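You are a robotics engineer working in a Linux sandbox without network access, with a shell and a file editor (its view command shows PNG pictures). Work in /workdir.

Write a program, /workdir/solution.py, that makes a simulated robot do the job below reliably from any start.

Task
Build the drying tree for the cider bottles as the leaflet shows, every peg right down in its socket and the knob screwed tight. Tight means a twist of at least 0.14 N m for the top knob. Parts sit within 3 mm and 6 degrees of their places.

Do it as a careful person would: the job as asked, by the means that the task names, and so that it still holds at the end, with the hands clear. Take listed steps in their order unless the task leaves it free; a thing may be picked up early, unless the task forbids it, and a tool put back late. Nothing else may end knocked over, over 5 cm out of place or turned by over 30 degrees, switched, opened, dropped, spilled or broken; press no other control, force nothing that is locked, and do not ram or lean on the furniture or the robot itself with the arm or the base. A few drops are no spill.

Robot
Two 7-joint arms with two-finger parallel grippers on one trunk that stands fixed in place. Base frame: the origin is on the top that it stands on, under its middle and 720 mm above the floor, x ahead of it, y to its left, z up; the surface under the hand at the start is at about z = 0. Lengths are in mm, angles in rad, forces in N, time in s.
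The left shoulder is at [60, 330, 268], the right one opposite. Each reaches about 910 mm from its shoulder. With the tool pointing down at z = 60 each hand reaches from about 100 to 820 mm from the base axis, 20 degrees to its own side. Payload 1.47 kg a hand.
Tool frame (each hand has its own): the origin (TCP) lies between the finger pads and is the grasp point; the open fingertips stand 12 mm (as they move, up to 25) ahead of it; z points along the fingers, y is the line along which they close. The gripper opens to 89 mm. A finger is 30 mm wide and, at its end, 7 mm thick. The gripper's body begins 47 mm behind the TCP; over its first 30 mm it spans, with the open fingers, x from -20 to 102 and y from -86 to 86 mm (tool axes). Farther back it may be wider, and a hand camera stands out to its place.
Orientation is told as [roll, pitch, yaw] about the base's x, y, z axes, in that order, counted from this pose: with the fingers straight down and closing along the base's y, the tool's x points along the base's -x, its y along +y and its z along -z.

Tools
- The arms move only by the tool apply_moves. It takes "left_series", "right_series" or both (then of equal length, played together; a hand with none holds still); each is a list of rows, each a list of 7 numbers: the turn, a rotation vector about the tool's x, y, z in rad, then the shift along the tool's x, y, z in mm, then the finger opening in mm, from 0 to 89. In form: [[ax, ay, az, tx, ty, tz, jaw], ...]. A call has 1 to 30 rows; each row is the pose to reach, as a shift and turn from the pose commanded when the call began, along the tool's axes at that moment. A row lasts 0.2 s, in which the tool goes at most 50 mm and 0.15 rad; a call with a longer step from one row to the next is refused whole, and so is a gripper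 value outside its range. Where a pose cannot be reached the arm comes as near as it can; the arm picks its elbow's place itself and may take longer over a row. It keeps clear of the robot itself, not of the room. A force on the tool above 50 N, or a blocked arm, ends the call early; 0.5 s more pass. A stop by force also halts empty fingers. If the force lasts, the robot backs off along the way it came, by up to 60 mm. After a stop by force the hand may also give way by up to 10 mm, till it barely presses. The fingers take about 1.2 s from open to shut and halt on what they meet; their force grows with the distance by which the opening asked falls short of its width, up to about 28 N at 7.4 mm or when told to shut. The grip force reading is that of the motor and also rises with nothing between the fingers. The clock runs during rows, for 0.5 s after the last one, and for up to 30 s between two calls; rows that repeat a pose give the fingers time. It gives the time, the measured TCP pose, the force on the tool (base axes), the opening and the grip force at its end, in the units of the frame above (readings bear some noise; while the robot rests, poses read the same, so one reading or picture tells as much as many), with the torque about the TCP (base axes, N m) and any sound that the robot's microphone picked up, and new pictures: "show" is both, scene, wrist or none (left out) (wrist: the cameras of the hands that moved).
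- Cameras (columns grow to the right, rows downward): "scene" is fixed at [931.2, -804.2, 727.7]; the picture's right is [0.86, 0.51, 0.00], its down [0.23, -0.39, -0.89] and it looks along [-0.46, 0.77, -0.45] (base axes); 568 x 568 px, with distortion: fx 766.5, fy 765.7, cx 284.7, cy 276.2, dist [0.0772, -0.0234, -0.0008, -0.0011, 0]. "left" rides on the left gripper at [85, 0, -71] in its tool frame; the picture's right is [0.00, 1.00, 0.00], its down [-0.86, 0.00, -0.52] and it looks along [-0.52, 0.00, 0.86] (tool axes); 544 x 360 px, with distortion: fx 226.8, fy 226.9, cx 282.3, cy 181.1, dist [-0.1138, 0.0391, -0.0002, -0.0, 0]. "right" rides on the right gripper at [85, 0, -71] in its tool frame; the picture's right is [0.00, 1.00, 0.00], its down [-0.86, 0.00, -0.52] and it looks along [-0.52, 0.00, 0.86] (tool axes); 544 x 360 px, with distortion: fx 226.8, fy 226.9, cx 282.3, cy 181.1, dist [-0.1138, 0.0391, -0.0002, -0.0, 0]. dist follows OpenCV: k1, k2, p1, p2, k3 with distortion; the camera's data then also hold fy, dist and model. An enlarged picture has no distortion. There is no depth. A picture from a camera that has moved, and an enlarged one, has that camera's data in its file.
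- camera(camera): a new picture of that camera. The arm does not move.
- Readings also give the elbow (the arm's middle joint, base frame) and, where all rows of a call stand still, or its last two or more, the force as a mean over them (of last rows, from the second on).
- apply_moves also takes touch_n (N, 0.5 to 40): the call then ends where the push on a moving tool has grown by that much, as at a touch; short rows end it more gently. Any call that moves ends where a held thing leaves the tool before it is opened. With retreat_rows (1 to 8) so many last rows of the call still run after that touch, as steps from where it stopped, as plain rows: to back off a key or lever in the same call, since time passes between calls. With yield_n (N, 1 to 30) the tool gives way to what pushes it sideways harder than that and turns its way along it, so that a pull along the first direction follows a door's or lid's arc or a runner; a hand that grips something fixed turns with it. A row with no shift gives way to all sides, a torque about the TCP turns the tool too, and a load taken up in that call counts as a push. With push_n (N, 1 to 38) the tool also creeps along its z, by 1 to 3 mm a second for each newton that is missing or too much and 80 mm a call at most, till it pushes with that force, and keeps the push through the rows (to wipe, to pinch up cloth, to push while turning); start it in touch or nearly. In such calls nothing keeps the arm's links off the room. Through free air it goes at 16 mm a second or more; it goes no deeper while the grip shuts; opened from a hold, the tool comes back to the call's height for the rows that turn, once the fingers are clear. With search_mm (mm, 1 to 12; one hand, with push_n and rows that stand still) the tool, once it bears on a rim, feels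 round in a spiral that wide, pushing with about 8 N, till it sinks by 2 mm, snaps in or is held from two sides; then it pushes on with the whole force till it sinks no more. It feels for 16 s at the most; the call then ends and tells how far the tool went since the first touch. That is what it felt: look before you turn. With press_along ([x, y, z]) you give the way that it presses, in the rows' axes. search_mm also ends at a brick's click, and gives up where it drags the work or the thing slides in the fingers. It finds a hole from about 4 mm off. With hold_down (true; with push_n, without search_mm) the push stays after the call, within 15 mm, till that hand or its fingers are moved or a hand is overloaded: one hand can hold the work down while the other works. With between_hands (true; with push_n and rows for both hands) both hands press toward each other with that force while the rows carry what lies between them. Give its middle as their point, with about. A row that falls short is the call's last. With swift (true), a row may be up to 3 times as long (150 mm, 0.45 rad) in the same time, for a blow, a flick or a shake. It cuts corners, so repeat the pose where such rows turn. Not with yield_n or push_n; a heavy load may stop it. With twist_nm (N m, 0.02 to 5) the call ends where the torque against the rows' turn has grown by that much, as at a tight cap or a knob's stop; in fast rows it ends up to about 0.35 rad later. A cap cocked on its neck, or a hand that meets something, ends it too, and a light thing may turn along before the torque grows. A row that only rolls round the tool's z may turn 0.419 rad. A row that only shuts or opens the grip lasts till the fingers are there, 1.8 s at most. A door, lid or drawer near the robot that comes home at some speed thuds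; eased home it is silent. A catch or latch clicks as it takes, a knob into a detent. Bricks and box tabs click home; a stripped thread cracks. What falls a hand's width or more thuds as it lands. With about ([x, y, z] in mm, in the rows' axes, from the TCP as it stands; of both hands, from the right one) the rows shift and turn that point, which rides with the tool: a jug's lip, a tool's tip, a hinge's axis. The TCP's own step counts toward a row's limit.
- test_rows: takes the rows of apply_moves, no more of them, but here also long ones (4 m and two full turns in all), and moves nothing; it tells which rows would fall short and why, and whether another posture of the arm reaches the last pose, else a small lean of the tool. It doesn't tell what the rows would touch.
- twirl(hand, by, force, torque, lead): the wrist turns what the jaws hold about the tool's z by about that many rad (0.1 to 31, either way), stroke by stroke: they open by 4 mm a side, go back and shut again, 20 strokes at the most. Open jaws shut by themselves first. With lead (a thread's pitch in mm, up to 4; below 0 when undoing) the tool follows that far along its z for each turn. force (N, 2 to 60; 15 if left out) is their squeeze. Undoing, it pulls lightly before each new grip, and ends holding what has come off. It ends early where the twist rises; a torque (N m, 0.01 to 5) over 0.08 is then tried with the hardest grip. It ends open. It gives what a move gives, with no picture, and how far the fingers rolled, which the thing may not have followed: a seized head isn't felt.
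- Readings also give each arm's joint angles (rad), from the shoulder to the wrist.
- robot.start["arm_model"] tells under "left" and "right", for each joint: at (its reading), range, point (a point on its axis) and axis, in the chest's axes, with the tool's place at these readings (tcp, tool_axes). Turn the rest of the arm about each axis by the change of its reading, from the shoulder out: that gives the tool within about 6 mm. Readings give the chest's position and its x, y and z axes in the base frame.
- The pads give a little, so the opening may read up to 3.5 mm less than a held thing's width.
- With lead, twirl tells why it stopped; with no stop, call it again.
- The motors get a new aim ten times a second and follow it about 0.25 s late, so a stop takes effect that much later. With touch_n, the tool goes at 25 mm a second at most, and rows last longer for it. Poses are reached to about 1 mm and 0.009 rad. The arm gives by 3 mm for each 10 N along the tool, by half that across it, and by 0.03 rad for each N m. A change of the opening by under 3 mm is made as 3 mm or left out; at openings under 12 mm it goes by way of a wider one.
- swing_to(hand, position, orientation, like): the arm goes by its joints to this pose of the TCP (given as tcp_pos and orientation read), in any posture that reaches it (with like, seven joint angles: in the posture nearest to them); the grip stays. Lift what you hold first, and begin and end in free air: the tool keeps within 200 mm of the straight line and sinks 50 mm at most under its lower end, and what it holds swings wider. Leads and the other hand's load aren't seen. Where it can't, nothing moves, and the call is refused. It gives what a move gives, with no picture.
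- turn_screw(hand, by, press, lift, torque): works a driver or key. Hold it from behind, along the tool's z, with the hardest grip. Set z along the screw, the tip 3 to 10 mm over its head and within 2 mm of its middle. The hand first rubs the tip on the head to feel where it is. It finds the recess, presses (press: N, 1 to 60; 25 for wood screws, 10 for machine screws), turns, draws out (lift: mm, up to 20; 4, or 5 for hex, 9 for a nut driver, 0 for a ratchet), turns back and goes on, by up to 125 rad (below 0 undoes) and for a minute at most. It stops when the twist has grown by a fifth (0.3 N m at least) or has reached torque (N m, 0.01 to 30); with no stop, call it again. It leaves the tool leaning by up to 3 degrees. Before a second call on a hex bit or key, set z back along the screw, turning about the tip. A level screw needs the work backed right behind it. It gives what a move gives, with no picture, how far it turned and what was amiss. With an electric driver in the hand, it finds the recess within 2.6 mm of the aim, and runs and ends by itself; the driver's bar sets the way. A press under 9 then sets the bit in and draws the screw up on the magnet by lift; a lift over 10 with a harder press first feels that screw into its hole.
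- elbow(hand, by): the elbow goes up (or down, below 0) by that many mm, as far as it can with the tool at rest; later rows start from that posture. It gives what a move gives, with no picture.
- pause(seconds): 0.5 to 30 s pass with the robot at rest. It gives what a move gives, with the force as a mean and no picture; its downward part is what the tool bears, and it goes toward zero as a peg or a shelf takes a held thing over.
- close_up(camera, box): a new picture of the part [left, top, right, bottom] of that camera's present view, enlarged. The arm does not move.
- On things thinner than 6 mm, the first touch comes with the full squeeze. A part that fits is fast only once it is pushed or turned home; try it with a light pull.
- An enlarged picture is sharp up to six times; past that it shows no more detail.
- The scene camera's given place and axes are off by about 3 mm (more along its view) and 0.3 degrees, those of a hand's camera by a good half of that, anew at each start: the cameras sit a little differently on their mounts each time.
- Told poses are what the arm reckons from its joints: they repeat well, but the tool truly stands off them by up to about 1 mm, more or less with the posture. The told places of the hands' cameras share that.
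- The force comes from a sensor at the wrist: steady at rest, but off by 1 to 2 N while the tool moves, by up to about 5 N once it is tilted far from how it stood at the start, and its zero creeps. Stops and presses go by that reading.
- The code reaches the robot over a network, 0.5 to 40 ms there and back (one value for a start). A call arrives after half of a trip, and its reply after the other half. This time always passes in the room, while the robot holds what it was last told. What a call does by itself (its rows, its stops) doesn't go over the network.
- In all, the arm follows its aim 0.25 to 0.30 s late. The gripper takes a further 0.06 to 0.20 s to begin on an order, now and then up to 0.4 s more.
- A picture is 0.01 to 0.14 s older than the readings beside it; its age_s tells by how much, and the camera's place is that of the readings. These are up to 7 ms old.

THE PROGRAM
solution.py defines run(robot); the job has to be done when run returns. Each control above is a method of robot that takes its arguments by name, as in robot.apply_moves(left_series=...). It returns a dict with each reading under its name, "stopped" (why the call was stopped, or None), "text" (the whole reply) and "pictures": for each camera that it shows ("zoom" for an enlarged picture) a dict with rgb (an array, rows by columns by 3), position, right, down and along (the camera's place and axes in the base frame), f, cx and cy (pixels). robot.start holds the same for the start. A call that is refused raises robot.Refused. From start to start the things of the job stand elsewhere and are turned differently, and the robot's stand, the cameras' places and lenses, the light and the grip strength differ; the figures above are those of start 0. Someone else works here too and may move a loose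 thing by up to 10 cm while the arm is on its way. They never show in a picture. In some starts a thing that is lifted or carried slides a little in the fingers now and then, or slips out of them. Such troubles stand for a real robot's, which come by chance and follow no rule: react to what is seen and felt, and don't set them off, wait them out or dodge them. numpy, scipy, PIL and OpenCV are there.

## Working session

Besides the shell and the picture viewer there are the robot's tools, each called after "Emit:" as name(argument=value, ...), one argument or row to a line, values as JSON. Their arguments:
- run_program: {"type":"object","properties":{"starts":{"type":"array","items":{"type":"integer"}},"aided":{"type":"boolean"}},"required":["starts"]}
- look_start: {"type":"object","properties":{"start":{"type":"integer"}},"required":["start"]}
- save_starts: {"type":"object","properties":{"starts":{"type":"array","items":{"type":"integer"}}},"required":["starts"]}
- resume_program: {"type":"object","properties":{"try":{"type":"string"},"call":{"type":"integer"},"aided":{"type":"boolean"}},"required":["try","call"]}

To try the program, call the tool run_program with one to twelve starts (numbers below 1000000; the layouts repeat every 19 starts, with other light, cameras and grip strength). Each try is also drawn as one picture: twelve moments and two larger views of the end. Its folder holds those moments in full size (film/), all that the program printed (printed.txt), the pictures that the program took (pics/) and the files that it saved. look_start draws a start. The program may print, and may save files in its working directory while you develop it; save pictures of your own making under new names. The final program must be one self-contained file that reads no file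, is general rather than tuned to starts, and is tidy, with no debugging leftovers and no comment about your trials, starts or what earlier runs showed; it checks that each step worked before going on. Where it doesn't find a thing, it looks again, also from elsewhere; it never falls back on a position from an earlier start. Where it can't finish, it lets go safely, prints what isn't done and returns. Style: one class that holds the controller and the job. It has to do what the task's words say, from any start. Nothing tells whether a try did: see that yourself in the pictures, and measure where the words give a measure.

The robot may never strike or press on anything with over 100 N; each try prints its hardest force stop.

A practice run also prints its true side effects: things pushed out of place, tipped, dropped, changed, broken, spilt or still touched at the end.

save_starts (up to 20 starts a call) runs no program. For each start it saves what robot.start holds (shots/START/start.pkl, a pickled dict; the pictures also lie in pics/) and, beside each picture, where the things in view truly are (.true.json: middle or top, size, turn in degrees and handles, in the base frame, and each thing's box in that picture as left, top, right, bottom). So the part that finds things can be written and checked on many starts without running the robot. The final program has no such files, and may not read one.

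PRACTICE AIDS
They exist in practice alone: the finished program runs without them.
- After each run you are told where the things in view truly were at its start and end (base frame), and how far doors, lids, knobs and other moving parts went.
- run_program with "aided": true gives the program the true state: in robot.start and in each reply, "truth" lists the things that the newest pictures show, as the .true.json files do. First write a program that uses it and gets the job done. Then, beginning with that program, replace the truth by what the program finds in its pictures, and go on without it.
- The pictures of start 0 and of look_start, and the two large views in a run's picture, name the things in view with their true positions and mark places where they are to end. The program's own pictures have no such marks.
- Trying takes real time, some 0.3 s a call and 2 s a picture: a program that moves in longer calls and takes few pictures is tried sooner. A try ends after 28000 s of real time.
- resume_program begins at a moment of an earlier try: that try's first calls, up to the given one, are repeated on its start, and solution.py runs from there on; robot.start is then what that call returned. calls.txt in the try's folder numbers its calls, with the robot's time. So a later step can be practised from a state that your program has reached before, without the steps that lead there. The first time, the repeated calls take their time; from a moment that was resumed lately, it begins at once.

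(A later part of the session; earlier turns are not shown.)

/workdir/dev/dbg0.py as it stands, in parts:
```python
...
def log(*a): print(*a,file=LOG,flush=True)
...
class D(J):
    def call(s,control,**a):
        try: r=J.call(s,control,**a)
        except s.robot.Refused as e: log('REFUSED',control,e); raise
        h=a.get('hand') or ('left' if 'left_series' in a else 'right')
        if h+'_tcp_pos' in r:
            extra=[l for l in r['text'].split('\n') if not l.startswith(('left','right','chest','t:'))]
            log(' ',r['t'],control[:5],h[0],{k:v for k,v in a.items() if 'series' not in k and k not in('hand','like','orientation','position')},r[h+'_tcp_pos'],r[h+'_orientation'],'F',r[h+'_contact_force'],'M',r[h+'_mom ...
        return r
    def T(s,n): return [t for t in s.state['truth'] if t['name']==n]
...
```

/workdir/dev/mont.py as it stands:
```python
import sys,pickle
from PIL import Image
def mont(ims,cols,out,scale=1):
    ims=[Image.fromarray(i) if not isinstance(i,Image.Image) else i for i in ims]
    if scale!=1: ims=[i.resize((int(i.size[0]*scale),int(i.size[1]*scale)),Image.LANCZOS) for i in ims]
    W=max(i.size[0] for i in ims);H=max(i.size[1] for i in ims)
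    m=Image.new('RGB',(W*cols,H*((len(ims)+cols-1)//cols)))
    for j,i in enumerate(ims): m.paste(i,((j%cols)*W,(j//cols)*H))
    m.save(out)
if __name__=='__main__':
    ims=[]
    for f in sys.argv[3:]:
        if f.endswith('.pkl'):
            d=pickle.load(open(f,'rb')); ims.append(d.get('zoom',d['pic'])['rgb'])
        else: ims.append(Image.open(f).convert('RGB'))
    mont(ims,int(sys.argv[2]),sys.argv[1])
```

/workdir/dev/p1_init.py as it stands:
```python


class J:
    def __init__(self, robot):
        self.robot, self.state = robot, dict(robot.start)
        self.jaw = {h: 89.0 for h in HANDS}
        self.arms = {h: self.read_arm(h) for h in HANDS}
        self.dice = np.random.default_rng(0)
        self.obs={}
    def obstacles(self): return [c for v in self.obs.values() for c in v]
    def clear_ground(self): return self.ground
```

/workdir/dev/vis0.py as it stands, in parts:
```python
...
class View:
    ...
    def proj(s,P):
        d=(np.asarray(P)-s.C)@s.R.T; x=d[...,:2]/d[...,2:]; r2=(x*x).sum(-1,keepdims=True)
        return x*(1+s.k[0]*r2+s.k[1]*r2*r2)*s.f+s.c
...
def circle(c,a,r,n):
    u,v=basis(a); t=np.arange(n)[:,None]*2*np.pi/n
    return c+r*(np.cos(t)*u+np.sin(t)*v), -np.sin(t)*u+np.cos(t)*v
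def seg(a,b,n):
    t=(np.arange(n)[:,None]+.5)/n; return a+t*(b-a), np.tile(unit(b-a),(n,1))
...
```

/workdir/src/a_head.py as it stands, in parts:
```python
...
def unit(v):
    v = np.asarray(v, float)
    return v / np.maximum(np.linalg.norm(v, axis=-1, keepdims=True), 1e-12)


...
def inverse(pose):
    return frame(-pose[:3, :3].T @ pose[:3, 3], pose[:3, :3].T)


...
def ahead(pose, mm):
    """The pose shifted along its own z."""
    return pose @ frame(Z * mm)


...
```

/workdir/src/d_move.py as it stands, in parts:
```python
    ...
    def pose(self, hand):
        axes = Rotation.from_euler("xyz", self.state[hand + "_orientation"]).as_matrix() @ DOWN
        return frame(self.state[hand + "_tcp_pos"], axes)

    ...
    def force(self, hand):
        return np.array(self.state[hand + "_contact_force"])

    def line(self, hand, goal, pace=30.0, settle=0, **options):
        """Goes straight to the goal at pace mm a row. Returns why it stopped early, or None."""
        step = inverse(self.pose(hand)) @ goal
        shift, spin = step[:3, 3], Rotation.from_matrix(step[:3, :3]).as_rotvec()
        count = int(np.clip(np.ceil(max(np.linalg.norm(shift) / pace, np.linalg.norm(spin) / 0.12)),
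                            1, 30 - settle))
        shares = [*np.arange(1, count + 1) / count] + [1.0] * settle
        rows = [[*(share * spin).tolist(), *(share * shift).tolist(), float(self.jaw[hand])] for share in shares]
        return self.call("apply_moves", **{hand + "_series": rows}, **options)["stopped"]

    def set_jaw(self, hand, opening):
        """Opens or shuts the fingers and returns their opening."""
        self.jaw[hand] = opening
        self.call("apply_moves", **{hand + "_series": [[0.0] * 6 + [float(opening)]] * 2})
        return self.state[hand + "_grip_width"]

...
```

```bash
cd /workdir; ls runs runs/006_start18 runs/005_start18 runs/004_start12; python3 dev/mont.py tmp/m.png 3 start0/pics/000_scene.png start0/pics/000_right.png start0/pics/000_left.png; cat dev/fit_geo3.py | head -60; python3 -c "
import json
print(json.dumps(json.load(open('shots/3/pics/000_scene.true.json')))[:2500])"
```

```text
runs:
002_start1
003_start13
004_start12
005_start18
006_start18
007_start18

runs/004_start12:
calls.txt
dish_a.pkl
dish_top.pkl
dish_w.pkl
film
film.png
green_a.pkl
green_top.pkl
knob_a.pkl
knob_b.pkl
pegA.pkl
pics
printed.txt
red_a.pkl
red_b.pkl
red_top.pkl
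s_dish.pkl
s_green.pkl
s_knob.pkl
s_peg.pkl
s_red.pkl
solution.py

runs/005_start18:
calls.txt
film
film.png
g_a12.pkl
g_a30.pkl
g_a42.pkl
g_a89.pkl
g_b12.pkl
g_w.pkl
pics
printed.txt
solution.py
w12.pkl
w30.pkl
w42.pkl
w89.pkl

runs/006_start18:
calls.txt
film
film.png
green_hover.pkl
green_on.pkl
knob_done.pkl
knob_pre.pkl
log.txt
peg1_done.pkl
peg1_in.pkl
peg1_pre.pkl
peg2_done.pkl
peg2_in.pkl
peg2_pre.pkl
peg6_done.pkl
peg6_in.pkl
peg6_pre.pkl
pics
printed.txt
red_hover.pkl
red_on.pkl
solution.py
import sys; sys.path.insert(0,'dev')
from vis0 import *
from mont import mont
Z=np.array([0,0,1.])
def dish(g,C):
    E=[circle(Z*g['H'],Z,g['R'],48),sil(Z*25,Z*48,g['R'],C,8),circle(Z*g['zf'],Z,g['rf'],48),circle(Z*g['zc'],Z,g['R'],48),circle(Z*g['zr'],Z,g['rr'],90),circle(Z*g['zi'],Z,g['ri'],90),circle(Z*g['zf'],Z,g['rb'],90)]
    cy=[(Z*0.3,Z*(g['H']-.3),g['R']-.3),(Z*45,Z*66.5,10.8)]
    for k in range(6):
        a,b=Rz(k*np.pi/3)[:,0],Rz((k+1)*np.pi/3)[:,0]
        E.append(seg(a*10.4+Z*70,b*10.4+Z*70,8)); E.append(seg(a*12.7+Z*67,b*12.7+Z*67,8))
    return np.vstack([e[0] for e in E]),np.vstack([e[1] for e in E]),cy
def knob(g,C):
    E=[];cy=[(Z*g['z0'],Z*(g['z1']-.3),g['R']*.95),(Z*0,Z*20,g['r']-.3)]
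    for k in range(12):
        a,b=Rz(k*np.pi/6)[:,0],Rz((k+1)*np.pi/6)[:,0]
        for r,z in((g['rt'],36),(g['R'],g['z1']),(g['R'],g['z0'])): E.append(seg(a*r+Z*z,b*r+Z*z,5))
    E.append(sil(Z*1,Z*10,g['r'],C,8));E.append(circle(Z*0,Z,g['r'],24))
    return np.vstack([e[0] for e in E]),np.vstack([e[1] for e in E]),cy
def run(model,g,files,pos,yaw):
    keys=list(g)
    V=[View(pickle.load(open(f,'rb'))['zoom']) for f in files]
    x=np.r_[[g[k] for k in keys],np.zeros(6*len(V))]; x0=x.copy()
    def pts(x,i):
        gg=dict(g);gg.update(zip(keys,x)); d=x[len(keys)+6*i:][:6]; R=Rot.from_rotvec(d[3:]).as_matrix()@Rz(yaw); p=pos+d[:3]
        C=R.T@(V[i].C-p); P,T,cy=model(gg,C); return P@R.T+p,T@R.T,~hidden(P,C,cy)
    sig=np.r_[[3 for k in keys],np.tile([3,3,3,.004,.004,.02],len(V))]
    for it,w in enumerate([14,14,10,10,10,10,6,6,4,4,3,2,2,2]):
        M=[]
        for i,v in enumerate(V):
            P,T,vis=pts(x,i); q,n,ok=match(v,P,T,w); M.append((q,n,ok&vis))
        s=sig.copy()
        if it<3: s[:len(keys)]*=1e-3
        def res(x):
            return np.concatenate([((v.proj(pts(x,i)[0])-M[i][0])*M[i][1]).sum(1)[M[i][2]] for i,v in enumerate(V)]+[(x-x0)/s*1])
        for _ in range(2):
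            r=res(x); J=np.stack([(res(x+np.eye(len(x))[k]*1e-4)-r)/1e-4 for k in range(len(x))],1)
            W=1/(1+(r/(w/4))**2); W[-len(x):]=1
            x=x-np.linalg.solve(J.T@(J*W[:,None]),J.T@(W*r))
    print({k:round(float(v),2) for k,v in zip(keys,x)},np.median(abs(r))); np.set_printoptions(suppress=True); print(x[len(keys):].reshape(-1,6).round(3))
    return [draw(v,pts(x,i)[0][pts(x,i)[2]]) for i,v in enumerate(V)]

def dish(g,C):
    E=[circle(Z*50,Z,21,48),sil(Z*25,Z*48,21,C,8),circle(Z*g['zf'],Z,g['rf'],48),circle(Z*g['zc'],Z,21,48),circle(Z*g['zr'],Z,g['rr'],90),circle(Z*g['zi'],Z,g['ri'],90),circle(Z*g['zf'],Z,g['rb'],90)]
    cy=[(Z*0.3,Z*(50-.3),21-.3),(Z*45,Z*66.5,10.8)]
    for k in range(6):
        a,b=Rz(k*np.pi/3+np.pi/6)[:,0],Rz((k+1)*np.pi/3+np.pi/6)[:,0]
        E.append(seg(a*10.4+Z*70,b*10.4+Z*70,8)); E.append(seg(a*12.7+Z*67,b*12.7+Z*67,8))
    return np.vstack([e[0] for e in E]),np.vstack([e[1] for e in E]),cy
def rack(g,C):
    E=[];cy=[]
    c=[np.array([sx*g['L'],sy*g['W'],30]) for sx,sy in((1,1),(-1,1),(-1,-1),(1,-1))]
    for k in range(4): E.append(seg(c[k],c[(k+1)%4],30))
    for x in(-52,0,52):
        for y in(-26,26):
            p=np.array([x,y,0.]); E+=[circle(p+30*Z,Z,g['h'],20),sil(p+35*Z,p+120*Z,g['r'],C,14),circle(p+126*Z,Z,g['rt'],16),circle(p+g['zc']*Z,Z,6,16)]; cy.append((p,p+123*Z,5.7))
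    return np.vstack([e[0] for e in E]),np.vstack([e[1] for e in E]),cy
d='runs/004_start12/'
ims=run(dish,dict(zf=6,rf=34,zc=21,zr=25,rr=124,zi=24,ri=120,rb=111),[d+n+'.pkl' for n in('dish_a','dish_w','s_dish','dish_top')],np.array([369,67,0.]),np.radians(-34))
ims+=run(rack,dict(L=78,W=48,h=7.8,r=6,rt=4,zc=123),[d+n+'.pkl' for n in('pegA','s_peg','s_red')],np.array([165.3,-84.7,0.]),np.radians(50))
mont([ims[0],ims[1],ims[2][200:916],ims[4],ims[5][:716]],3,'tmp/a.png',0.55)
{"time_s": 0.0, "things": [{"name": "drip dish", "centre": [428.0, 40.0, 35.0], "size": [248.0, 248.0, 70.0], "yaw": 134.0, "tilt": 0, "foot_top_z": [0.0, 70.0], "box": [224, 337, 405, 423]}, {"name": "red tier", "centre": [188.0, -134.0, 68.0], "size": [108.0, 96.0, 135.0], "yaw": 1.0, "tilt": 0, "foot_top_z": [0.0, 135.0], "box": [68, 342, 171, 470]}, {"name": "green tier", "centre": [638.0, 126.0, 63.0], "size": [108.0, 96.0, 125.0], "yaw": -71.0, "tilt": 0, "foot_top_z": [0.0, 125.0], "box": [406, 280, 477, 364]}, {"name": "bottle peg", "centre": [127.0, 4.0, 66.0], "size": [12.0, 12.0, 120.0], "yaw": 43.0, "tilt": 0, "foot_top_z": [6.0, 126.0], "box": [76, 314, 92, 388]}, {"name": "bottle peg", "centre": [166.0, 40.0, 66.0], "size": [12.0, 12.0, 120.0], "yaw": 43.0, "tilt": 0, "foot_top_z": [6.0, 126.0], "box": [112, 305, 124, 343]}, {"name": "bottle peg", "centre": [204.0, 75.0, 66.0], "size": [12.0, 12.0, 120.0], "yaw": 43.0, "tilt": 0, "foot_top_z": [6.0, 126.0], "box": [145, 297, 157, 365]}, {"name": "bottle peg", "centre": [92.0, 43.0, 66.0], "size": [12.0, 12.0, 120.0], "yaw": 43.0, "tilt": 0, "foot_top_z": [6.0, 126.0], "box": [54, 306, 70, 377]}, {"name": "bottle peg", "centre": [130.0, 78.0, 66.0], "size": [12.0, 12.0, 120.0], "yaw": 43.0, "tilt": 0, "foot_top_z": [6.0, 126.0], "box":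 [90, 297, 103, 366]}, {"name": "bottle peg", "centre": [169.0, 113.0, 66.0], "size": [12.0, 12.0, 120.0], "yaw": 43.0, "tilt": 0, "foot_top_z": [6.0, 126.0], "box": [122, 289, 135, 356]}, {"name": "bottle peg", "centre": [552.0, 291.0, 66.0], "size": [12.0, 12.0, 120.0], "yaw": 12.0, "tilt": 0, "foot_top_z": [6.0, 126.0], "box": [360, 257, 369, 311]}, {"name": "bottle peg", "centre": [603.0, 302.0, 66.0], "size": [12.0, 12.0, 120.0], "yaw": 12.0, "tilt": 0, "foot_top_z": [6.0, 126.0], "box": [387, 255, 396, 309]}, {"name": "bottle peg", "centre": [654.0, 313.0, 66.0], "size": [12.0, 12.0, 120.0], "yaw": 12.0, "tilt": 0, "foot_top_z": [6.0, 126.0], "box": [413, 252, 422, 306]}, {"name": "bottle peg", "centre": [541.0, 342.0, 66.0], "size": [12.0, 12.0, 120.0], "yaw": 12.0, "tilt": 0, "foot_top_z": [6.0, 126.0], "box": [348, 250, 356, 303]}, {"name": "bottle peg", "centre": [592.0, 353.0, 66.0], "size": [12.0, 12.0, 120.0], "yaw": 12.0, "tilt": 0, "foot_top_z": [6.0, 126.0], "box": [374, 248, 383, 301]}, {"name": "bottle peg", "centre": [643.0, 364.0, 66.0], "size": [12.0, 12.0, 120.0], "yaw": 12.0, "tilt": 0, "foot_top_z": [6.0, 126.0], "box": [399, 247, 408, 298
```

View /workdir/tmp/m.png

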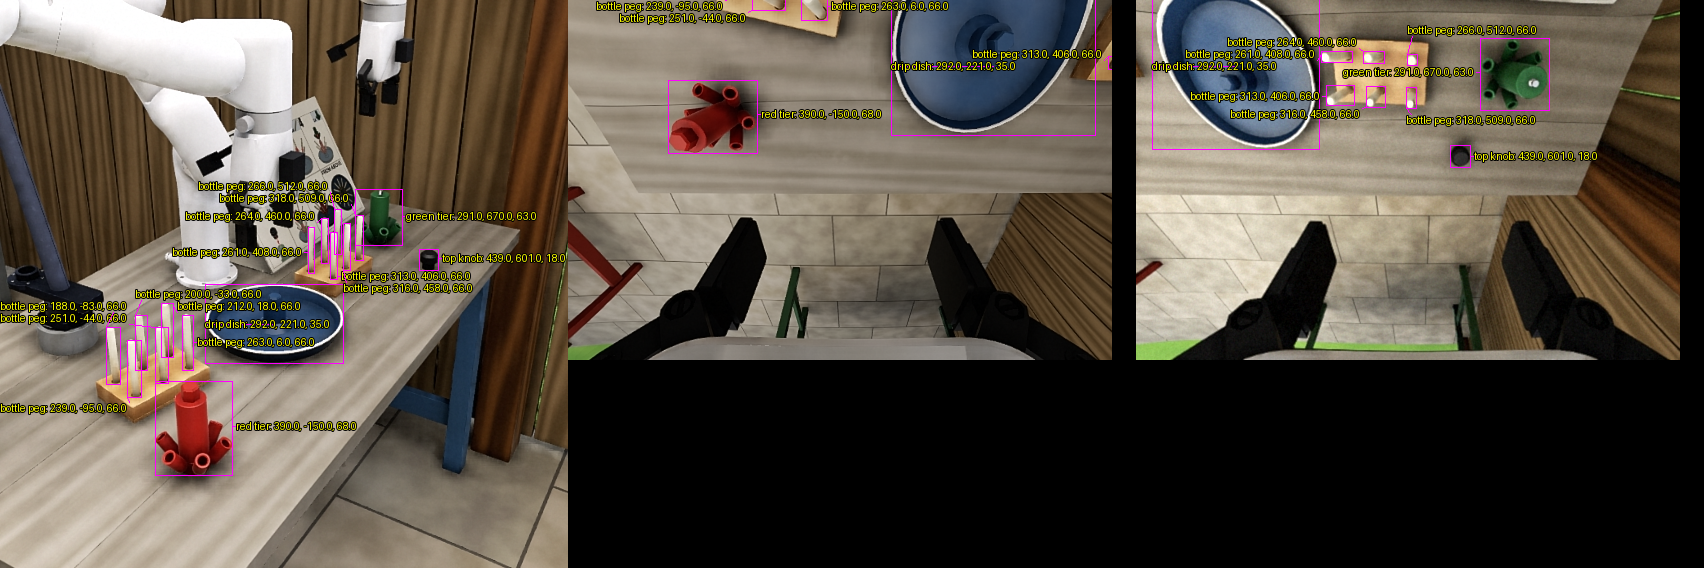

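```bash
cd /workdir; r=runs/006_start18; python3 - <<'E'
import sys,pickle
sys.path.insert(0,'dev')
from mont import mont
r='runs/006_start18/'
ims=[]
for n in 'red_hover red_on peg2_pre peg2_in peg2_done green_hover green_on knob_pre peg6_in'.split():
    d=pickle.load(open(r+n+'.pkl','rb')); print(n,d['zoom']['rgb'].shape,d['zoom']['f'],d['pic']['f'])
    ims.append(d['zoom']['rgb'])
mont(ims,3,'tmp/m.png',0.5)
E
python3 - <<'E'
import sys,pickle
sys.path.insert(0,'dev')
from mont import mont
ims=[]
for i in range(19):
    d=pickle.load(open(f'shots/{i}/start.pkl','rb'))
    ims.append(d['pictures']['scene']['rgb'])
mont(ims,5,'tmp/m2.png',0.62)
E
```

```text
red_hover (358, 544, 3) 344.4 226.8
red_on (358, 544, 3) 441.5 226.8
peg2_pre (358, 544, 3) 517.1 226.8
peg2_in (358, 544, 3) 481.7 226.8
peg2_done (358, 544, 3) 476.1 226.8
green_hover (358, 544, 3) 340.9 226.8
green_on (358, 544, 3) 438.0 226.8
knob_pre (358, 544, 3) 495.0 226.8
peg6_in (358, 544, 3) 486.3 226.8
```

View /workdir/tmp/m.png

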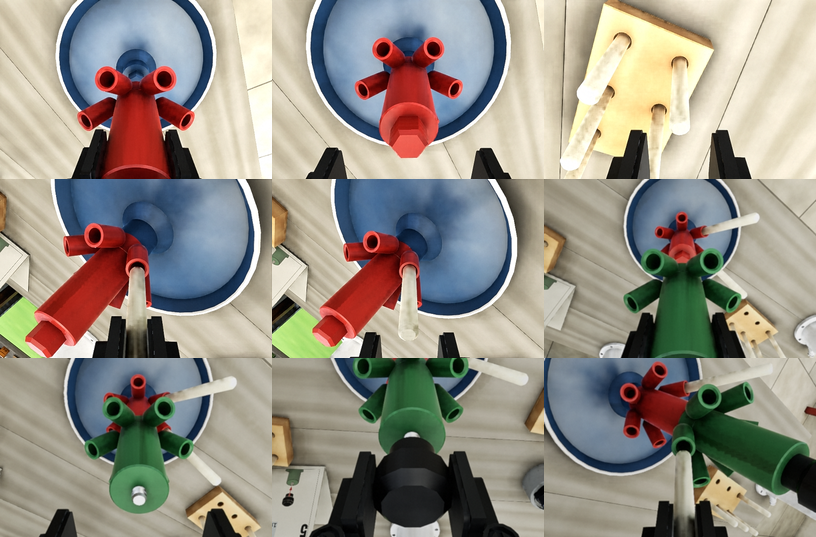

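View /workdir/tmp/m2.png

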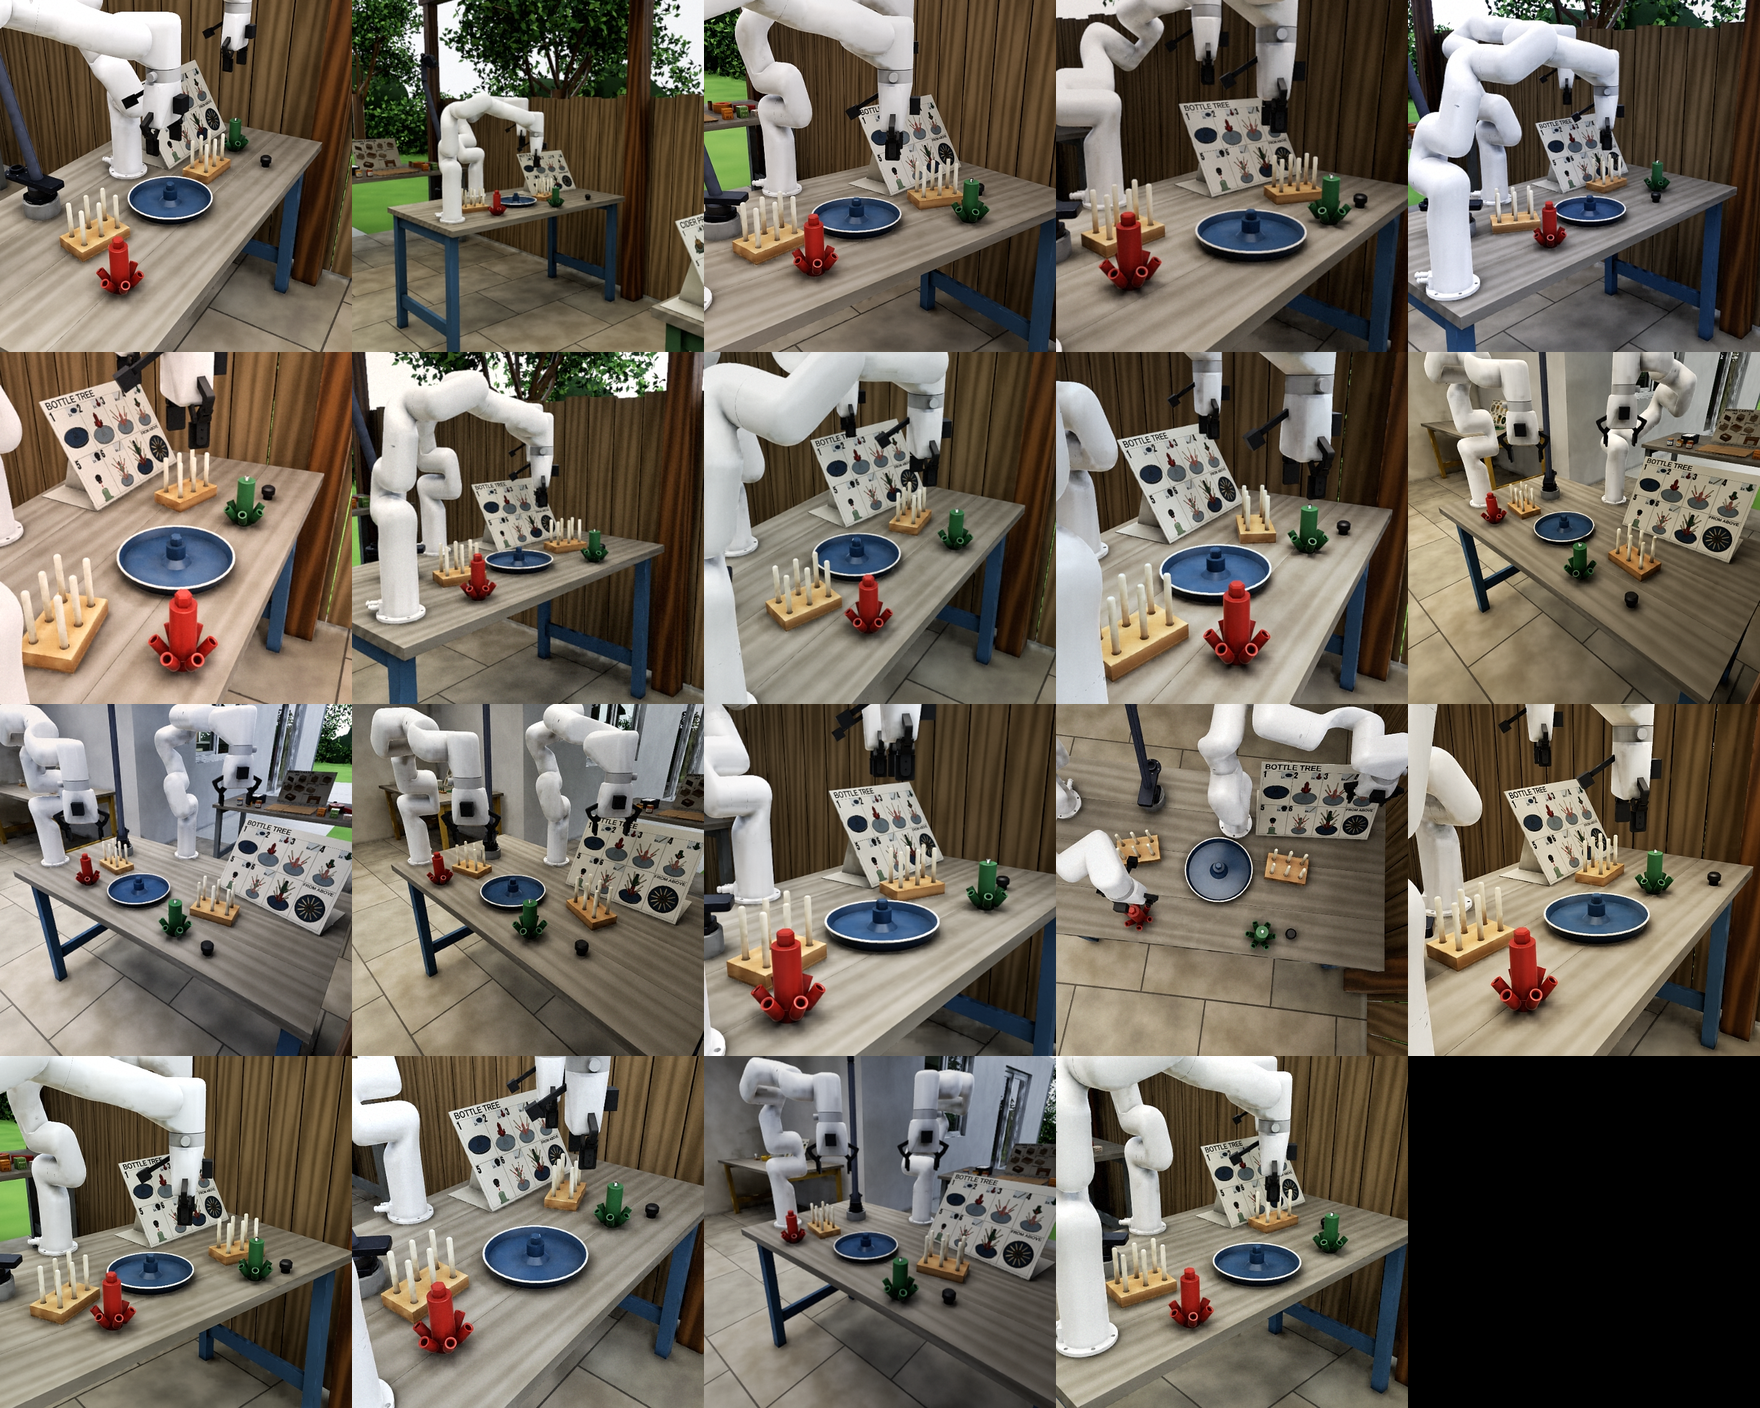

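```bash
cd /workdir; cat > dev/col.py <<'E'
import sys,json; sys.path.insert(0,'dev')
from vis0 import *
np.set_printoptions(suppress=True,precision=2,linewidth=200)
Z=np.array([0,0,1.])
out={}
for i in range(19):
    st=pickle.load(open(f'shots/{i}/start.pkl','rb'))
    for cam in('scene','left','right'):
        v=View(st['pictures'][cam]); T=json.load(open(f'shots/{i}/pics/000_{cam}.true.json'))['things']
        L=np.log(v.rgb.astype(np.float32)+12)
        g=np.stack(np.meshgrid(np.arange(100,700,10.),np.arange(-300,600,10.),[0.]),-1).reshape(-1,3)
        def samp(P):
            u=np.round(v.proj(P)).astype(int); ok=(u[:,0]>=0)&(u[:,0]<L.shape[1])&(u[:,1]>=0)&(u[:,1]<L.shape[0])&((P-v.C)@v.R[2]>0)
            return L[u[ok,1],u[ok,0]]
        ref=np.median(samp(g),0)
        out.setdefault('ref',[]).append([ref[0]-ref[1],ref[2]-ref[1],ref.mean()])
        pegs=np.array([t['centre'] for t in T if 'peg'==t['name'][-3:]])
        for t in T:
            c=np.array(t['centre'])*(1,1,0); n=t['name']
            if 'dish' in n: P=circle(c+7*Z,Z,60,20)[0]
            elif 'tier' in n: P=seg(c+30*Z,c+100*Z,10)[0]
            elif 'knob' in n: P=circle(c+25*Z,Z,6,8)[0]
            elif n[-3:]=='peg': P=circle(c+30*Z,Z,15,12)[0]; n='rack'
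            else: continue
            s=samp(P)
            if len(s)>len(P)*.8:
                m=np.median(s,0)-ref; out.setdefault(n,[]).append([m[0]-m[1],m[2]-m[1],m.mean()])
        zs={t['foot_top_z'][0] for t in T if 'peg' not in t['name']}
        if zs-{0.0}: print(i,zs)
for n,a in out.items():
    a=np.array(a); print(n,len(a)); print(np.percentile(a,[2,10,50,90,98],axis=0).T)
E
python3 dev/col.py; grep -n "apply" runs/006_start18/log.txt | sed -n 1,40p | cut -c1-200
```

```text
ref 57
[[-0.02  0.02  0.07  0.11  0.16]
 [-0.19 -0.17 -0.1  -0.04  0.03]
 [ 4.75  4.83  5.05  5.19  5.31]]
drip dish 48
[[-0.49 -0.46 -0.32 -0.21 -0.19]
 [ 0.23  0.27  0.36  0.45  0.47]
 [-0.5  -0.41 -0.26 -0.07 -0.03]]
red tier 24
[[ 1.11  1.2   1.28  1.43  1.49]
 [-0.15 -0.12 -0.08 -0.04 -0.01]
 [-1.44 -1.31 -0.96 -0.73 -0.7 ]]
green tier 55
[[-0.88 -0.84 -0.75 -0.37 -0.05]
 [-0.55 -0.52 -0.46 -0.27  0.04]
 [-2.1  -1.49 -1.16 -0.8  -0.73]]
rack 420
[[-0.05  0.05  0.14  0.2   0.29]
 [-0.37 -0.33 -0.28 -0.18 -0.06]
 [-0.38 -0.11  0.05  0.25  0.36]]
top knob 55
[[-0.77 -0.1  -0.05 -0.01  0.  ]
 [-0.46 -0.01  0.1   0.14  0.17]
 [-2.11 -1.83 -1.12 -0.82 -0.49]]
7:  8.2 apply r {} [273.1, -260.9, 99.9] [-0.005, 0.002, -1.866] F [-0.2, -0.2, -0.2] M [0.03, -0.03, 0.02] w 88.8 0.0  ["right joints allow a turn about the tool's z of: [4.538, -2.967]"]
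8:  8.9 apply r {} [272.9, -261.0, 99.9] [0.005, 0.005, -1.866] F [-0.2, 0.0, 0.0] M [0.01, -0.03, 0.01] w 88.8 0.0  ["right joints allow a turn about the tool's z of: [4.538, -2.967]"]
9:  10.9 apply r {} [273.0, -260.9, 100.0] [0.005, 0.007, -1.871] F [0.0, -0.3, 0.1] M [0.05, -0.02, 0.01] w 42.0 27.0  ["right joints allow a turn about the tool's z of: [4.538, -2.967]"]
10:  13.1 apply r {} [273.4, -259.9, 250.6] [0.005, 0.007, -1.871] F [0.0, 0.2, -1.5] M [-0.02, 0.0, 0.0] w 42.0 27.2  ["right joints allow a turn about the tool's z of: [4.712, -3.665]"]
15:  16.3 apply r {} [427.1, 27.7, 175.4] [0.005, 0.007, -2.817] F [0.0, 0.3, -0.8] M [-0.03, -0.02, 0.01] w 42.0 26.8  ["right joints allow a turn about the tool's z of: [2.618, -3.491]"]
16:  17.7 apply r {} [428.4, 27.2, 174.8] [0.005, 0.007, -2.817] F [-0.1, 0.0, -1.4] M [0.0, -0.03, 0.02] w 42.0 27.2  ["right joints allow a turn about the tool's z of: [2.618, -3.491]"]
18:  21.4 apply r {'touch_n': 6} [428.0, 28.5, 150.1] [0.005, 0.007, -2.809] F [0.0, -0.1, 0.4] M [0.01, 0.01, 0.01] w 42.0 27.3 stopped in row 14 (right hand): the force on the tool changed by as muc
21:  24.3 apply r {'push_n': 15} [428.2, 28.6, 150.1] [0.005, 0.005, -2.81] F [-4.9, -5.1, 12.7] M [-0.15, 0.2, -0.02] w 42.0 26.1  ["right joints allow a turn about the tool's z of: [2.618, -3.665]"]
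22:  26.3 apply r {} [427.9, 28.3, 150.1] [0.005, 0.005, -2.808] F [-0.1, 0.0, 0.2] M [0.01, -0.01, 0.01] w 69.9 0.0  ["right joints allow a turn about the tool's z of: [2.618, -3.665]"]
23:  27.5 apply r {} [427.8, 27.8, 222.4] [0.005, 0.005, -2.808] F [-0.3, -0.4, -0.1] M [0.07, -0.04, 0.0] w 69.9 0.2  ["right joints allow a turn about the tool's z of: [2.618, -3.491]"]
25:  29.1 apply r {} [428.0, 28.0, 222.8] [0.005, 0.005, -2.808] F [-0.2, -0.1, 0.0] M [0.01, -0.03, 0.01] w 30.0 0.1  ["right joints allow a turn about the tool's z of: [2.618, -3.491]"]
29:  32.1 apply r {} [189.7, -106.8, 111.2] [-0.002, -0.002, -2.091] F [0.3, -0.1, -0.4] M [0.03, 0.03, 0.01] w 30.0 0.0  ["right joints allow a turn about the tool's z of: [3.84, -3.84]"]
30:  32.9 apply r {} [188.6, -106.9, 111.3] [-0.004, -0.002, -2.091] F [-0.1, 0.0, 0.0] M [0.01, -0.02, 0.01] w 30.0 0.0  ["right joints allow a turn about the tool's z of: [3.84, -3.84]"]
31:  34.5 apply r {} [188.5, -106.8, 110.1] [-0.004, -0.002, -2.091] F [-0.1, -0.2, 0.0] M [0.04, -0.02, -0.01] w 12.0 27.7  ["right joints allow a turn about the tool's z of: [3.84, -3.84]"]
32:  36.3 apply r {} [188.1, -107.4, 161.1] [-0.004, -0.002, -2.091] F [-0.2, -0.2, -0.3] M [0.03, -0.04, 0.0] w 12.0 27.9  ["right joints allow a turn about the tool's z of: [4.189, -4.189]"]
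33:  38.2 apply r {} [187.7, -107.2, 250.4] [-0.004, -0.002, -2.091] F [0.0, 0.1, 0.0] M [0.0, 0.0, 0.0] w 12.0 27.5  ["right joints allow a turn about the tool's z of: [4.189, -4.363]"]
39:  44.6 apply r {} [463.4, -75.7, 184.8] [-0.546, -0.291, 3.031] F [-0.2, 0.0, -0.3] M [0.07, -0.04, -0.02] w 12.0 27.6  ["right joints allow a turn about the tool's z of: [2.967, -3.142]"]
40:  46.0 apply r {} [464.1, -74.6, 184.8] [-0.546, -0.291, 3.031] F [-0.1, 0.0, -0.1] M [0.05, -0.03, -0.01] w 12.0 27.8  ["right joints allow a turn about the tool's z of: [2.967, -3.142]"]
42:  47.8 apply r {'touch_n': 6} [461.1, -69.5, 176.7] [-0.548, -0.292, 3.034] F [-0.1, -1.0, 2.5] M [0.11, 0.02, 0.03] w 12.0 28.1  ["right joints allow a turn about the tool's z of: [2.967, -3.142]"
43:  49.4 apply r {'touch_n': 6} [460.7, -67.9, 173.8] [-0.543, -0.288, 3.033] F [0.5, 0.6, -0.7] M [0.05, -0.06, -0.06] w 12.0 28.1 stopped in row 5 (right hand): the force on the tool changed by as 
46:  52.4 apply r {'push_n': 15} [461.0, -62.8, 166.6] [-0.545, -0.283, 3.032] F [1.2, -5.7, 8.9] M [0.04, 0.05, 0.04] w 12.0 28.1  ["right joints allow a turn about the tool's z of: [2.967, -3.142]"]
48:  54.2 apply r {} [460.9, -62.9, 166.6] [-0.545, -0.283, 3.032] F [-0.2, 0.1, 0.2] M [0.03, -0.04, -0.01] w 29.6 0.0  ["right joints allow a turn about the tool's z of: [2.967, -3.142]"]
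49:  55.4 apply r {} [468.8, -92.2, 210.0] [-0.543, -0.291, 3.032] F [-0.1, 0.3, -0.2] M [0.02, -0.03, 0.0] w 29.6 0.0  ["right joints allow a turn about the tool's z of: [2.967, -3.142]"]
51:  56.4 apply r {} [468.9, -91.9, 209.8] [-0.543, -0.291, 3.032] F [0.0, 0.2, 0.2] M [0.01, -0.03, 0.01] w 29.6 0.1  ["right joints allow a turn about the tool's z of: [2.967, -3.142]"]
57:  61.0 apply r {} [146.9, -137.7, 110.8] [0.0, -0.007, -2.096] F [0.4, -0.3, -0.2] M [0.05, 0.06, 0.0] w 29.6 0.1  ["right joints allow a turn about the tool's z of: [2.094, -4.014]"]
58:  61.8 apply r {} [147.1, -138.7, 110.8] [-0.005, 0.002, -2.096] F [-0.1, 0.2, 0.0] M [-0.03, -0.01, 0.0] w 29.6 0.1  ["right joints allow a turn about the tool's z of: [2.094, -4.014]"]
59:  63.4 apply r {} [147.1, -138.7, 110.8] [-0.005, 0.002, -2.096] F [0.2, 0.1, 0.0] M [-0.01, 0.0, 0.01] w 12.0 28.2  ["right joints allow a turn about the tool's z of: [2.094, -4.014]"]
60:  65.2 apply r {} [146.4, -138.6, 161.4] [-0.007, 0.002, -2.096] F [0.0, 0.0, -0.4] M [-0.01, 0.0, 0.01] w 12.0 28.2  ["right joints allow a turn about the tool's z of: [2.967, -4.363]"]
61:  66.9 apply r {} [146.5, -138.3, 251.5] [-0.005, 0.002, -2.096] F [-0.2, 0.2, -0.1] M [-0.02, -0.03, 0.0] w 12.0 27.3  ["right joints allow a turn about the tool's z of: [4.363, -4.538]"]
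67:  72.5 apply r {} [356.7, -53.4, 185.1] [-0.545, -0.291, 1.979] F [-0.1, -0.1, -0.1] M [0.04, -0.07, 0.0] w 12.0 27.9  ["right joints allow a turn about the tool's z of: [2.094, -5.934]"]
68:  73.8 apply r {} [356.1, -54.4, 185.9] [-0.545, -0.291, 1.988] F [0.0, 0.2, 0.0] M [0.01, -0.07, 0.0] w 12.0 27.9  ["right joints allow a turn about the tool's z of: [2.094, -5.934]"]
70:  76.0 apply r {'touch_n': 6} [360.8, -50.5, 177.3] [-0.545, -0.291, 1.988] F [-0.4, 0.0, 0.3] M [0.02, -0.09, 0.0] w 12.0 27.8 stopped in row 7 (right hand): the force on the tool changed by as mu
73:  79.0 apply r {'push_n': 15} [362.6, -47.8, 173.5] [-0.545, -0.291, 1.988] F [-5.9, -5.6, 10.0] M [-0.04, 0.07, 0.06] w 12.0 28.3  ["right joints allow a turn about the tool's z of: [2.094, -5.934
75:  80.8 apply r {} [362.5, -48.0, 173.4] [-0.543, -0.291, 1.988] F [0.0, 0.1, 0.2] M [0.02, -0.05, 0.02] w 29.6 0.1  ["right joints allow a turn about the tool's z of: [2.094, -5.934]"]
76:  82.5 apply r {} [340.9, -71.5, 218.7] [-0.543, -0.291, 1.988] F [0.2, 0.1, 0.1] M [0.02, -0.03, 0.02] w 29.6 0.1  ["right joints allow a turn about the tool's z of: [1.92, -5.76]"]
84:  88.0 apply l {} [655.1, 158.5, 101.6] [0.002, 0.002, 2.548] F [0.4, -0.1, 0.3] M [0.01, 0.06, -0.01] w 88.8 0.1  ["left joints allow a turn about the tool's z of: [3.142, -3.84]"]
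85:  88.8 apply l {} [652.9, 157.0, 98.9] [-0.005, -0.003, 2.548] F [0.4, -0.3, 0.1] M [0.06, 0.06, 0.0] w 88.8 0.1  ["left joints allow a turn about the tool's z of: [3.142, -3.84]"]
86:  90.8 apply l {} [653.0, 157.4, 98.7] [-0.004, -0.003, 2.548] F [0.4, 0.1, 0.5] M [-0.02, 0.07, -0.01] w 42.0 27.1  ["left joints allow a turn about the tool's z of: [3.142, -3.84]"]
87:  93.0 apply l {} [653.2, 157.8, 249.0] [-0.005, -0.003, 2.548] F [0.3, -0.2, -1.3] M [0.03, 0.05, -0.01] w 42.0 26.7  ["left joints allow a turn about the tool's z of: [2.967, -3.491]"]
94:  99.0 apply l {} [427.5, 25.9, 289.4] [-0.003, -0.004, 2.949] F [0.1, -0.1, -1.2] M [0.01, 0.02, -0.01] w 42.0 26.3  ["left joints allow a turn about the tool's z of: [3.491, -2.443]"]
```

```bash
cd /workdir; cat runs/007_start18/log.txt | cut -c1-260 | head -50; cat dev/p2.py; python3 - <<'E'
import pickle,glob
for f in sorted(glob.glob('runs/004_start12/*.pkl'))[:20]:
    d=pickle.load(open(f,'rb'))
    if 'zoom' in d: print(f,d['zoom']['rgb'].shape,d['zoom']['f'],d['zoom']['cx'],d['zoom']['cy'],[k for k in d['zoom']])
E
grep close runs/004_start12/calls.txt | head -20
```

```text
['stopped', 'text', 't', 'left_tcp_pos', 'left_orientation', 'left_contact_force', 'left_mean force', 'left_moment', 'left_grip_width', 'left_grasp_force', 'left_joint angles', 'left_elbow', 'right_tcp_pos', 'right_orientation', 'right_contact_force', 'right_m
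  82.8 apply r {'push_n': 15} [364.7, -45.4, 168.7] [-0.545, -0.291, 1.988] F [-6.8, -4.9, 10.2] M [0.08, 0.06, 0.1] w 12.0 27.3  
   moved [-0.18  0.05  5.65] Ftool [ -1.27   1.69 -13.03] [([382.0, -26.0, 132.0], -88.0, 35), ([428.0, 28.0, 35.0], -11.0, 0), ([428.0, 28.0, 118.0], -10.0, 0)]
  86.5 apply r {'push_n': 20} [369.9, -40.2, 157.7] [-0.544, -0.293, 1.99] F [-10.6, -8.3, 15.5] M [0.05, 0.14, 0.11] w 12.0 28.1  
   moved [ 0.44  0.04 18.86] Ftool [ -1.35   3.01 -20.26] [([387.0, -21.0, 121.0], -87.0, 35), ([428.0, 28.0, 35.0], -11.0, 0), ([428.0, 28.0, 118.0], -10.0, 0)]
  90.3 apply r {'push_n': 25} [372.4, -38.1, 152.6] [-0.546, -0.29, 1.985] F [-9.4, -10.4, 17.6] M [-0.03, 0.07, 0.0] w 12.0 28.0  
   moved [ 1.03  0.03 24.89] Ftool [  0.47   1.32 -22.46] [([387.0, -21.0, 121.0], -87.0, 35), ([428.0, 28.0, 35.0], -11.0, 0), ([428.0, 28.0, 118.0], -10.0, 0)]
  94.1 apply r {'push_n': 30} [380.0, -28.9, 135.1] [-0.548, -0.292, 1.987] F [-10.3, -10.9, 18.3] M [-0.11, 0.08, -0.02] w 12.0 28.0  
   moved [ 0.95  0.38 46.07] Ftool [  0.29   1.8  -23.59] [([387.0, -21.0, 121.0], -86.0, 35), ([428.0, 28.0, 35.0], -11.0, 0), ([428.0, 28.0, 118.0], -10.0, 0)]
  97.8 apply r {'push_n': 35} [381.6, -27.3, 131.1] [-0.553, -0.292, 1.99] F [-18.5, -17.2, 32.1] M [-0.09, 0.19, 0.08] w 12.0 27.8  
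   moved [ 1.32  0.68 50.64] Ftool [ -1.41   2.95 -40.72] [([387.0, -22.0, 121.0], -86.0, 36), ([428.0, 28.0, 35.0], -11.0, 0), ([428.0, 28.0, 118.0], -10.0, 1)]
  101.6 apply r {'push_n': 38} [381.7, -27.3, 131.1] [-0.553, -0.292, 1.99] F [-16.8, -15.8, 31.9] M [-0.02, 0.05, 0.09] w 12.0 27.0  
   moved [ 1.35  0.6  50.68] Ftool [ -1.91   1.34 -39.29] [([387.0, -21.0, 121.0], -86.0, 35), ([428.0, 28.0, 35.0], -11.0, 0), ([428.0, 28.0, 118.0], -10.0, 0)]
def run(robot):
    s=D.__new__(D); s.robot=robot; s.state=dict(robot.start); s.jaw=dict(left=89,right=0); h='right'
    log(list(robot.start.keys()))
    P0=s.pose(h)
    def rep():
        log('   moved',(inverse(P0)@s.pose(h))[:3,3],'Ftool',s.pose(h)[:3,:3].T@s.force(h),[(t['centre'],t['yaw'],t['tilt']) for t in [s.T('bottle peg')[1]]+s.T('drip dish')+s.T('red tier')])
    for f in (15,20,25,30,35,38):
        s.line(h,s.pose(h),settle=15,push_n=f); rep()
runs/004_start12/dish_a.pkl (358, 544, 3) 1163.9 276.1 177.0 ['position', 'right', 'down', 'along', 'f', 'cx', 'cy', 'age_s', 'rgb']
runs/004_start12/dish_top.pkl (358, 544, 3) 1165.0 281.4 182.1 ['position', 'right', 'down', 'along', 'f', 'cx', 'cy', 'age_s', 'rgb']
runs/004_start12/dish_w.pkl (358, 544, 3) 430.6 272.5 182.3 ['position', 'right', 'down', 'along', 'f', 'cx', 'cy', 'age_s', 'rgb']
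runs/004_start12/green_a.pkl (358, 544, 3) 632.2 277.3 177.8 ['position', 'right', 'down', 'along', 'f', 'cx', 'cy', 'age_s', 'rgb']
runs/004_start12/green_top.pkl (358, 544, 3) 696.2 312.1 81.7 ['position', 'right', 'down', 'along', 'f', 'cx', 'cy', 'age_s', 'rgb']
runs/004_start12/knob_a.pkl (358, 544, 3) 1184.6 284.1 179.6 ['position', 'right', 'down', 'along', 'f', 'cx', 'cy', 'age_s', 'rgb']
runs/004_start12/knob_b.pkl (358, 544, 3) 1417.8 283.5 182.8 ['position', 'right', 'down', 'along', 'f', 'cx', 'cy', 'age_s', 'rgb']
runs/004_start12/pegA.pkl (358, 544, 3) 631.4 272.9 180.7 ['position', 'right', 'down', 'along', 'f', 'cx', 'cy', 'age_s', 'rgb']
runs/004_start12/red_a.pkl (358, 544, 3) 617.0 268.3 176.5 ['position', 'right', 'down', 'along', 'f', 'cx', 'cy', 'age_s', 'rgb']
runs/004_start12/red_b.pkl (358, 544, 3) 617.0 268.3 176.5 ['position', 'right', 'down', 'along', 'f', 'cx', 'cy', 'age_s', 'rgb']
runs/004_start12/red_top.pkl (358, 544, 3) 649.0 277.3 182.3 ['position', 'right', 'down', 'along', 'f', 'cx', 'cy', 'age_s', 'rgb']
runs/004_start12/s_dish.pkl (568, 568, 3) 3318.0 266.9 -14.9 ['position', 'right', 'down', 'along', 'f', 'cx', 'cy', 'age_s', 'rgb']
runs/004_start12/s_green.pkl (568, 568, 3) 3762.7 -589.0 203.9 ['position', 'right', 'down', 'along', 'f', 'cx', 'cy', 'age_s', 'rgb']
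runs/004_start12/s_knob.pkl (568, 568, 3) 6113.7 -1339.1 157.9 ['position', 'right', 'down', 'along', 'f', 'cx', 'cy', 'age_s', 'rgb']
runs/004_start12/s_peg.pkl (568, 568, 3) 2709.0 823.3 -83.2 ['position', 'right', 'down', 'along', 'f', 'cx', 'cy', 'age_s', 'rgb']
runs/004_start12/s_red.pkl (568, 568, 3) 2259.9 735.8 -207.2 ['position', 'right', 'down', 'along', 'f', 'cx', 'cy', 'age_s', 'rgb']
5 3.3 s close_up
10 6.2 s close_up
15 8.3 s close_up
20 11.2 s close_up
25 14.9 s close_up
30 18.1 s close_up
35 20.8 s close_up
41 27.5 s close_up
46 30.5 s close_up
51 35.5 s close_up
56 40.4 s close_up
58 40.4 s close_up
60 40.4 s close_up
62 40.4 s close_up
64 40.5 s close_up
66 40.5 s close_up
```

```bash
cd /workdir; tail -8 runs/006_start18/calls.txt; tail -12 runs/006_start18/log.txt | cut -c1-220
cat > dev/p3.py <<'E'
def run(robot):
    s=D.__new__(D); s.robot=robot; s.state=dict(robot.start); s.jaw=dict(left=17,right=30); h='left'
    P0=s.pose(h)
    def rep():
        log('   moved',(inverse(P0)@s.pose(h))[:3,3],'Ftool',s.pose(h)[:3,:3].T@s.force(h),[(t['centre'],t['yaw'],t['tilt']) for t in [s.T('bottle peg')[6]]+s.T('drip dish')+s.T('red tier')+s.T('green tier')])
    s.set_jaw(h,17); s.call('camera',camera='scene'); rep()
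    s.line(h,ahead(P0,80),settle=1); rep()
    for f in (3,10,20,34):
        s.line(h,ahead(s.pose(h),40),pace=2,touch_n=f); s.call('camera',camera='scene'); rep()
    s.line(h,s.pose(h),settle=8,push_n=38); s.call('camera',camera='scene');rep()
    s.line(h,ahead(s.pose(h),10),pace=2); s.call('camera',camera='scene'); rep()
    s.line(h,ahead(s.pose(h),-120)); s.call('camera',camera='scene');rep()
    for box in([200,50,300,300],[100,100,400,200],[200,100,260,160],[-20,100,100,200]):
        try:
            z=s.call('close_up',camera=h,box=box)['pictures']['zoom']; log(box,z['rgb'].shape,z['f'],z['cx'],z['cy'])
        except Exception as e: log(box,e)
    P0=s.pose(h); cmd=np.zeros(3); rng=np.random.default_rng(0)
    for size in (0,0,0.2,0.2,0.2,0.2,0.5,0.5,0.5,0.5,1,1,1,1,2,2,2,2,5,5,5,5,15,15,15,15):
        d=unit(rng.normal(size=3))*size; cmd+=d
        J.call(s,'apply_moves',left_series=[[0,0,0,*d.tolist(),17]])
        E=inverse(P0)@s.pose(h); log(size,d,E[:3,3]-cmd,1000*Rotation.from_matrix(E[:3,:3]).as_rotvec())
    for k in range(8):
        d=np.array([1.,0,0]); cmd+=d
        J.call(s,'apply_moves',left_series=[[0,0,0,*d.tolist(),17]]*3)
        E=inverse(P0)@s.pose(h); log('x1',d,E[:3,3]-cmd,1000*Rotation.from_matrix(E[:3,:3]).as_rotvec())
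    for k in range(6):
        d=np.array([0,0,-4.]); cmd+=d
        J.call(s,'apply_moves',left_series=[[0,0,0,*(d*f).tolist(),17] for f in(.25,.5,.75,1)])
        E=inverse(P0)@s.pose(h); log('z4',d,E[:3,3]-cmd,1000*Rotation.from_matrix(E[:3,:3]).as_rotvec())
E
(cat src/a_head.py dev/p1_init.py src/c_kin.py src/d_move.py dev/dbg0.py dev/p3.py) > solution.py
```

```text
128 325.8 s apply_moves
129 328.5 s apply_moves
130 329.6 s pause
131 331.5 s apply_moves
132 333.3 s apply_moves
133 334.3 s apply_moves
134 334.3 s camera
135 334.4 s close_up
  321.8 apply l {} [449.2, 135.3, 300.5] [0.611, 0.0, 2.95] F [-0.1, -0.6, -0.2] M [0.04, -0.02, 0.01] w 11.6 28.0  ["left joints allow a turn about the tool's z of: [2.793, -3.316]"]
{'name': 'bottle peg', 'centre': [444.0, 110.0, 264.0], 'size': [12.0, 12.0, 120.0], 'yaw': 24.0, 'tilt': 35, 'foot_top_z': [210.0, 318.0]} [436.74  72.96 210.1 ]
  323.8 apply l {'touch_n': 6} [448.4, 129.1, 291.5] [0.613, 0.0, 2.948] F [-0.1, 0.9, 2.9] M [0.0, 0.02, -0.02] w 11.6 27.7  ["left joints allow a turn about the tool's z of: [2.793, -3.316]"]
  325.8 apply l {'touch_n': 6} [447.0, 122.9, 283.3] [0.613, 0.005, 2.951] F [0.5, 3.4, 6.7] M [-0.03, 0.01, 0.0] w 11.6 27.7  ["left joints allow a turn about the tool's z of: [2.793, -3.316]"]
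  328.5 apply l {'touch_n': 6} [444.9, 115.2, 272.7] [0.606, -0.002, 2.953] F [0.7, -0.4, 0.9] M [-0.01, -0.1, 0.06] w 11.6 27.8 stopped in row 11 (left hand): the force on the tool changed by as much as was asked; the c
depth [ 0.66  0.05 29.04]
  329.6 pause r {'seconds': 0.5} [300.3, -469.9, 400.0] [0.0, 0.001, 2.618] F [-0.5, 0.7, 0.0] M [-0.1, -0.08, 0.01] w 29.6 0.0  
  331.5 apply l {'push_n': 15} [446.7, 114.2, 272.2] [0.613, 0.002, 2.952] F [0.7, 6.4, 13.9] M [-0.14, 0.07, -0.02] w 11.6 27.8  ["left joints allow a turn about the tool's z of: [2.793, -3.316]"]
depth [ 0.9  -1.91 29.82] [{'name': 'drip dish', 'centre': [428.0, 28.0, 35.0], 'size': [248.0, 248.0, 70.0], 'yaw': -11.0, 'tilt': 0, 'foot_top_z': [0.0, 70.0]}]
  333.3 apply l {} [446.6, 114.5, 272.4] [0.611, 0.0, 2.951] F [-0.3, -0.7, 0.0] M [0.06, -0.04, 0.02] w 29.6 0.1  ["left joints allow a turn about the tool's z of: [2.793, -3.316]"]
  334.3 apply l {} [450.0, 144.3, 313.3] [0.602, -0.004, 2.948] F [0.0, -0.8, 0.0] M [0.07, -0.01, -0.01] w 29.6 0.0  ["left joints allow a turn about the tool's z of: [2.793, -3.316]"]
{'name': 'bottle peg', 'centre': [441.0, 91.0, 236.0], 'size': [12.0, 12.0, 120.0], 'yaw': 24.0, 'tilt': 35, 'foot_top_z': [182.0, 290.0]}
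```

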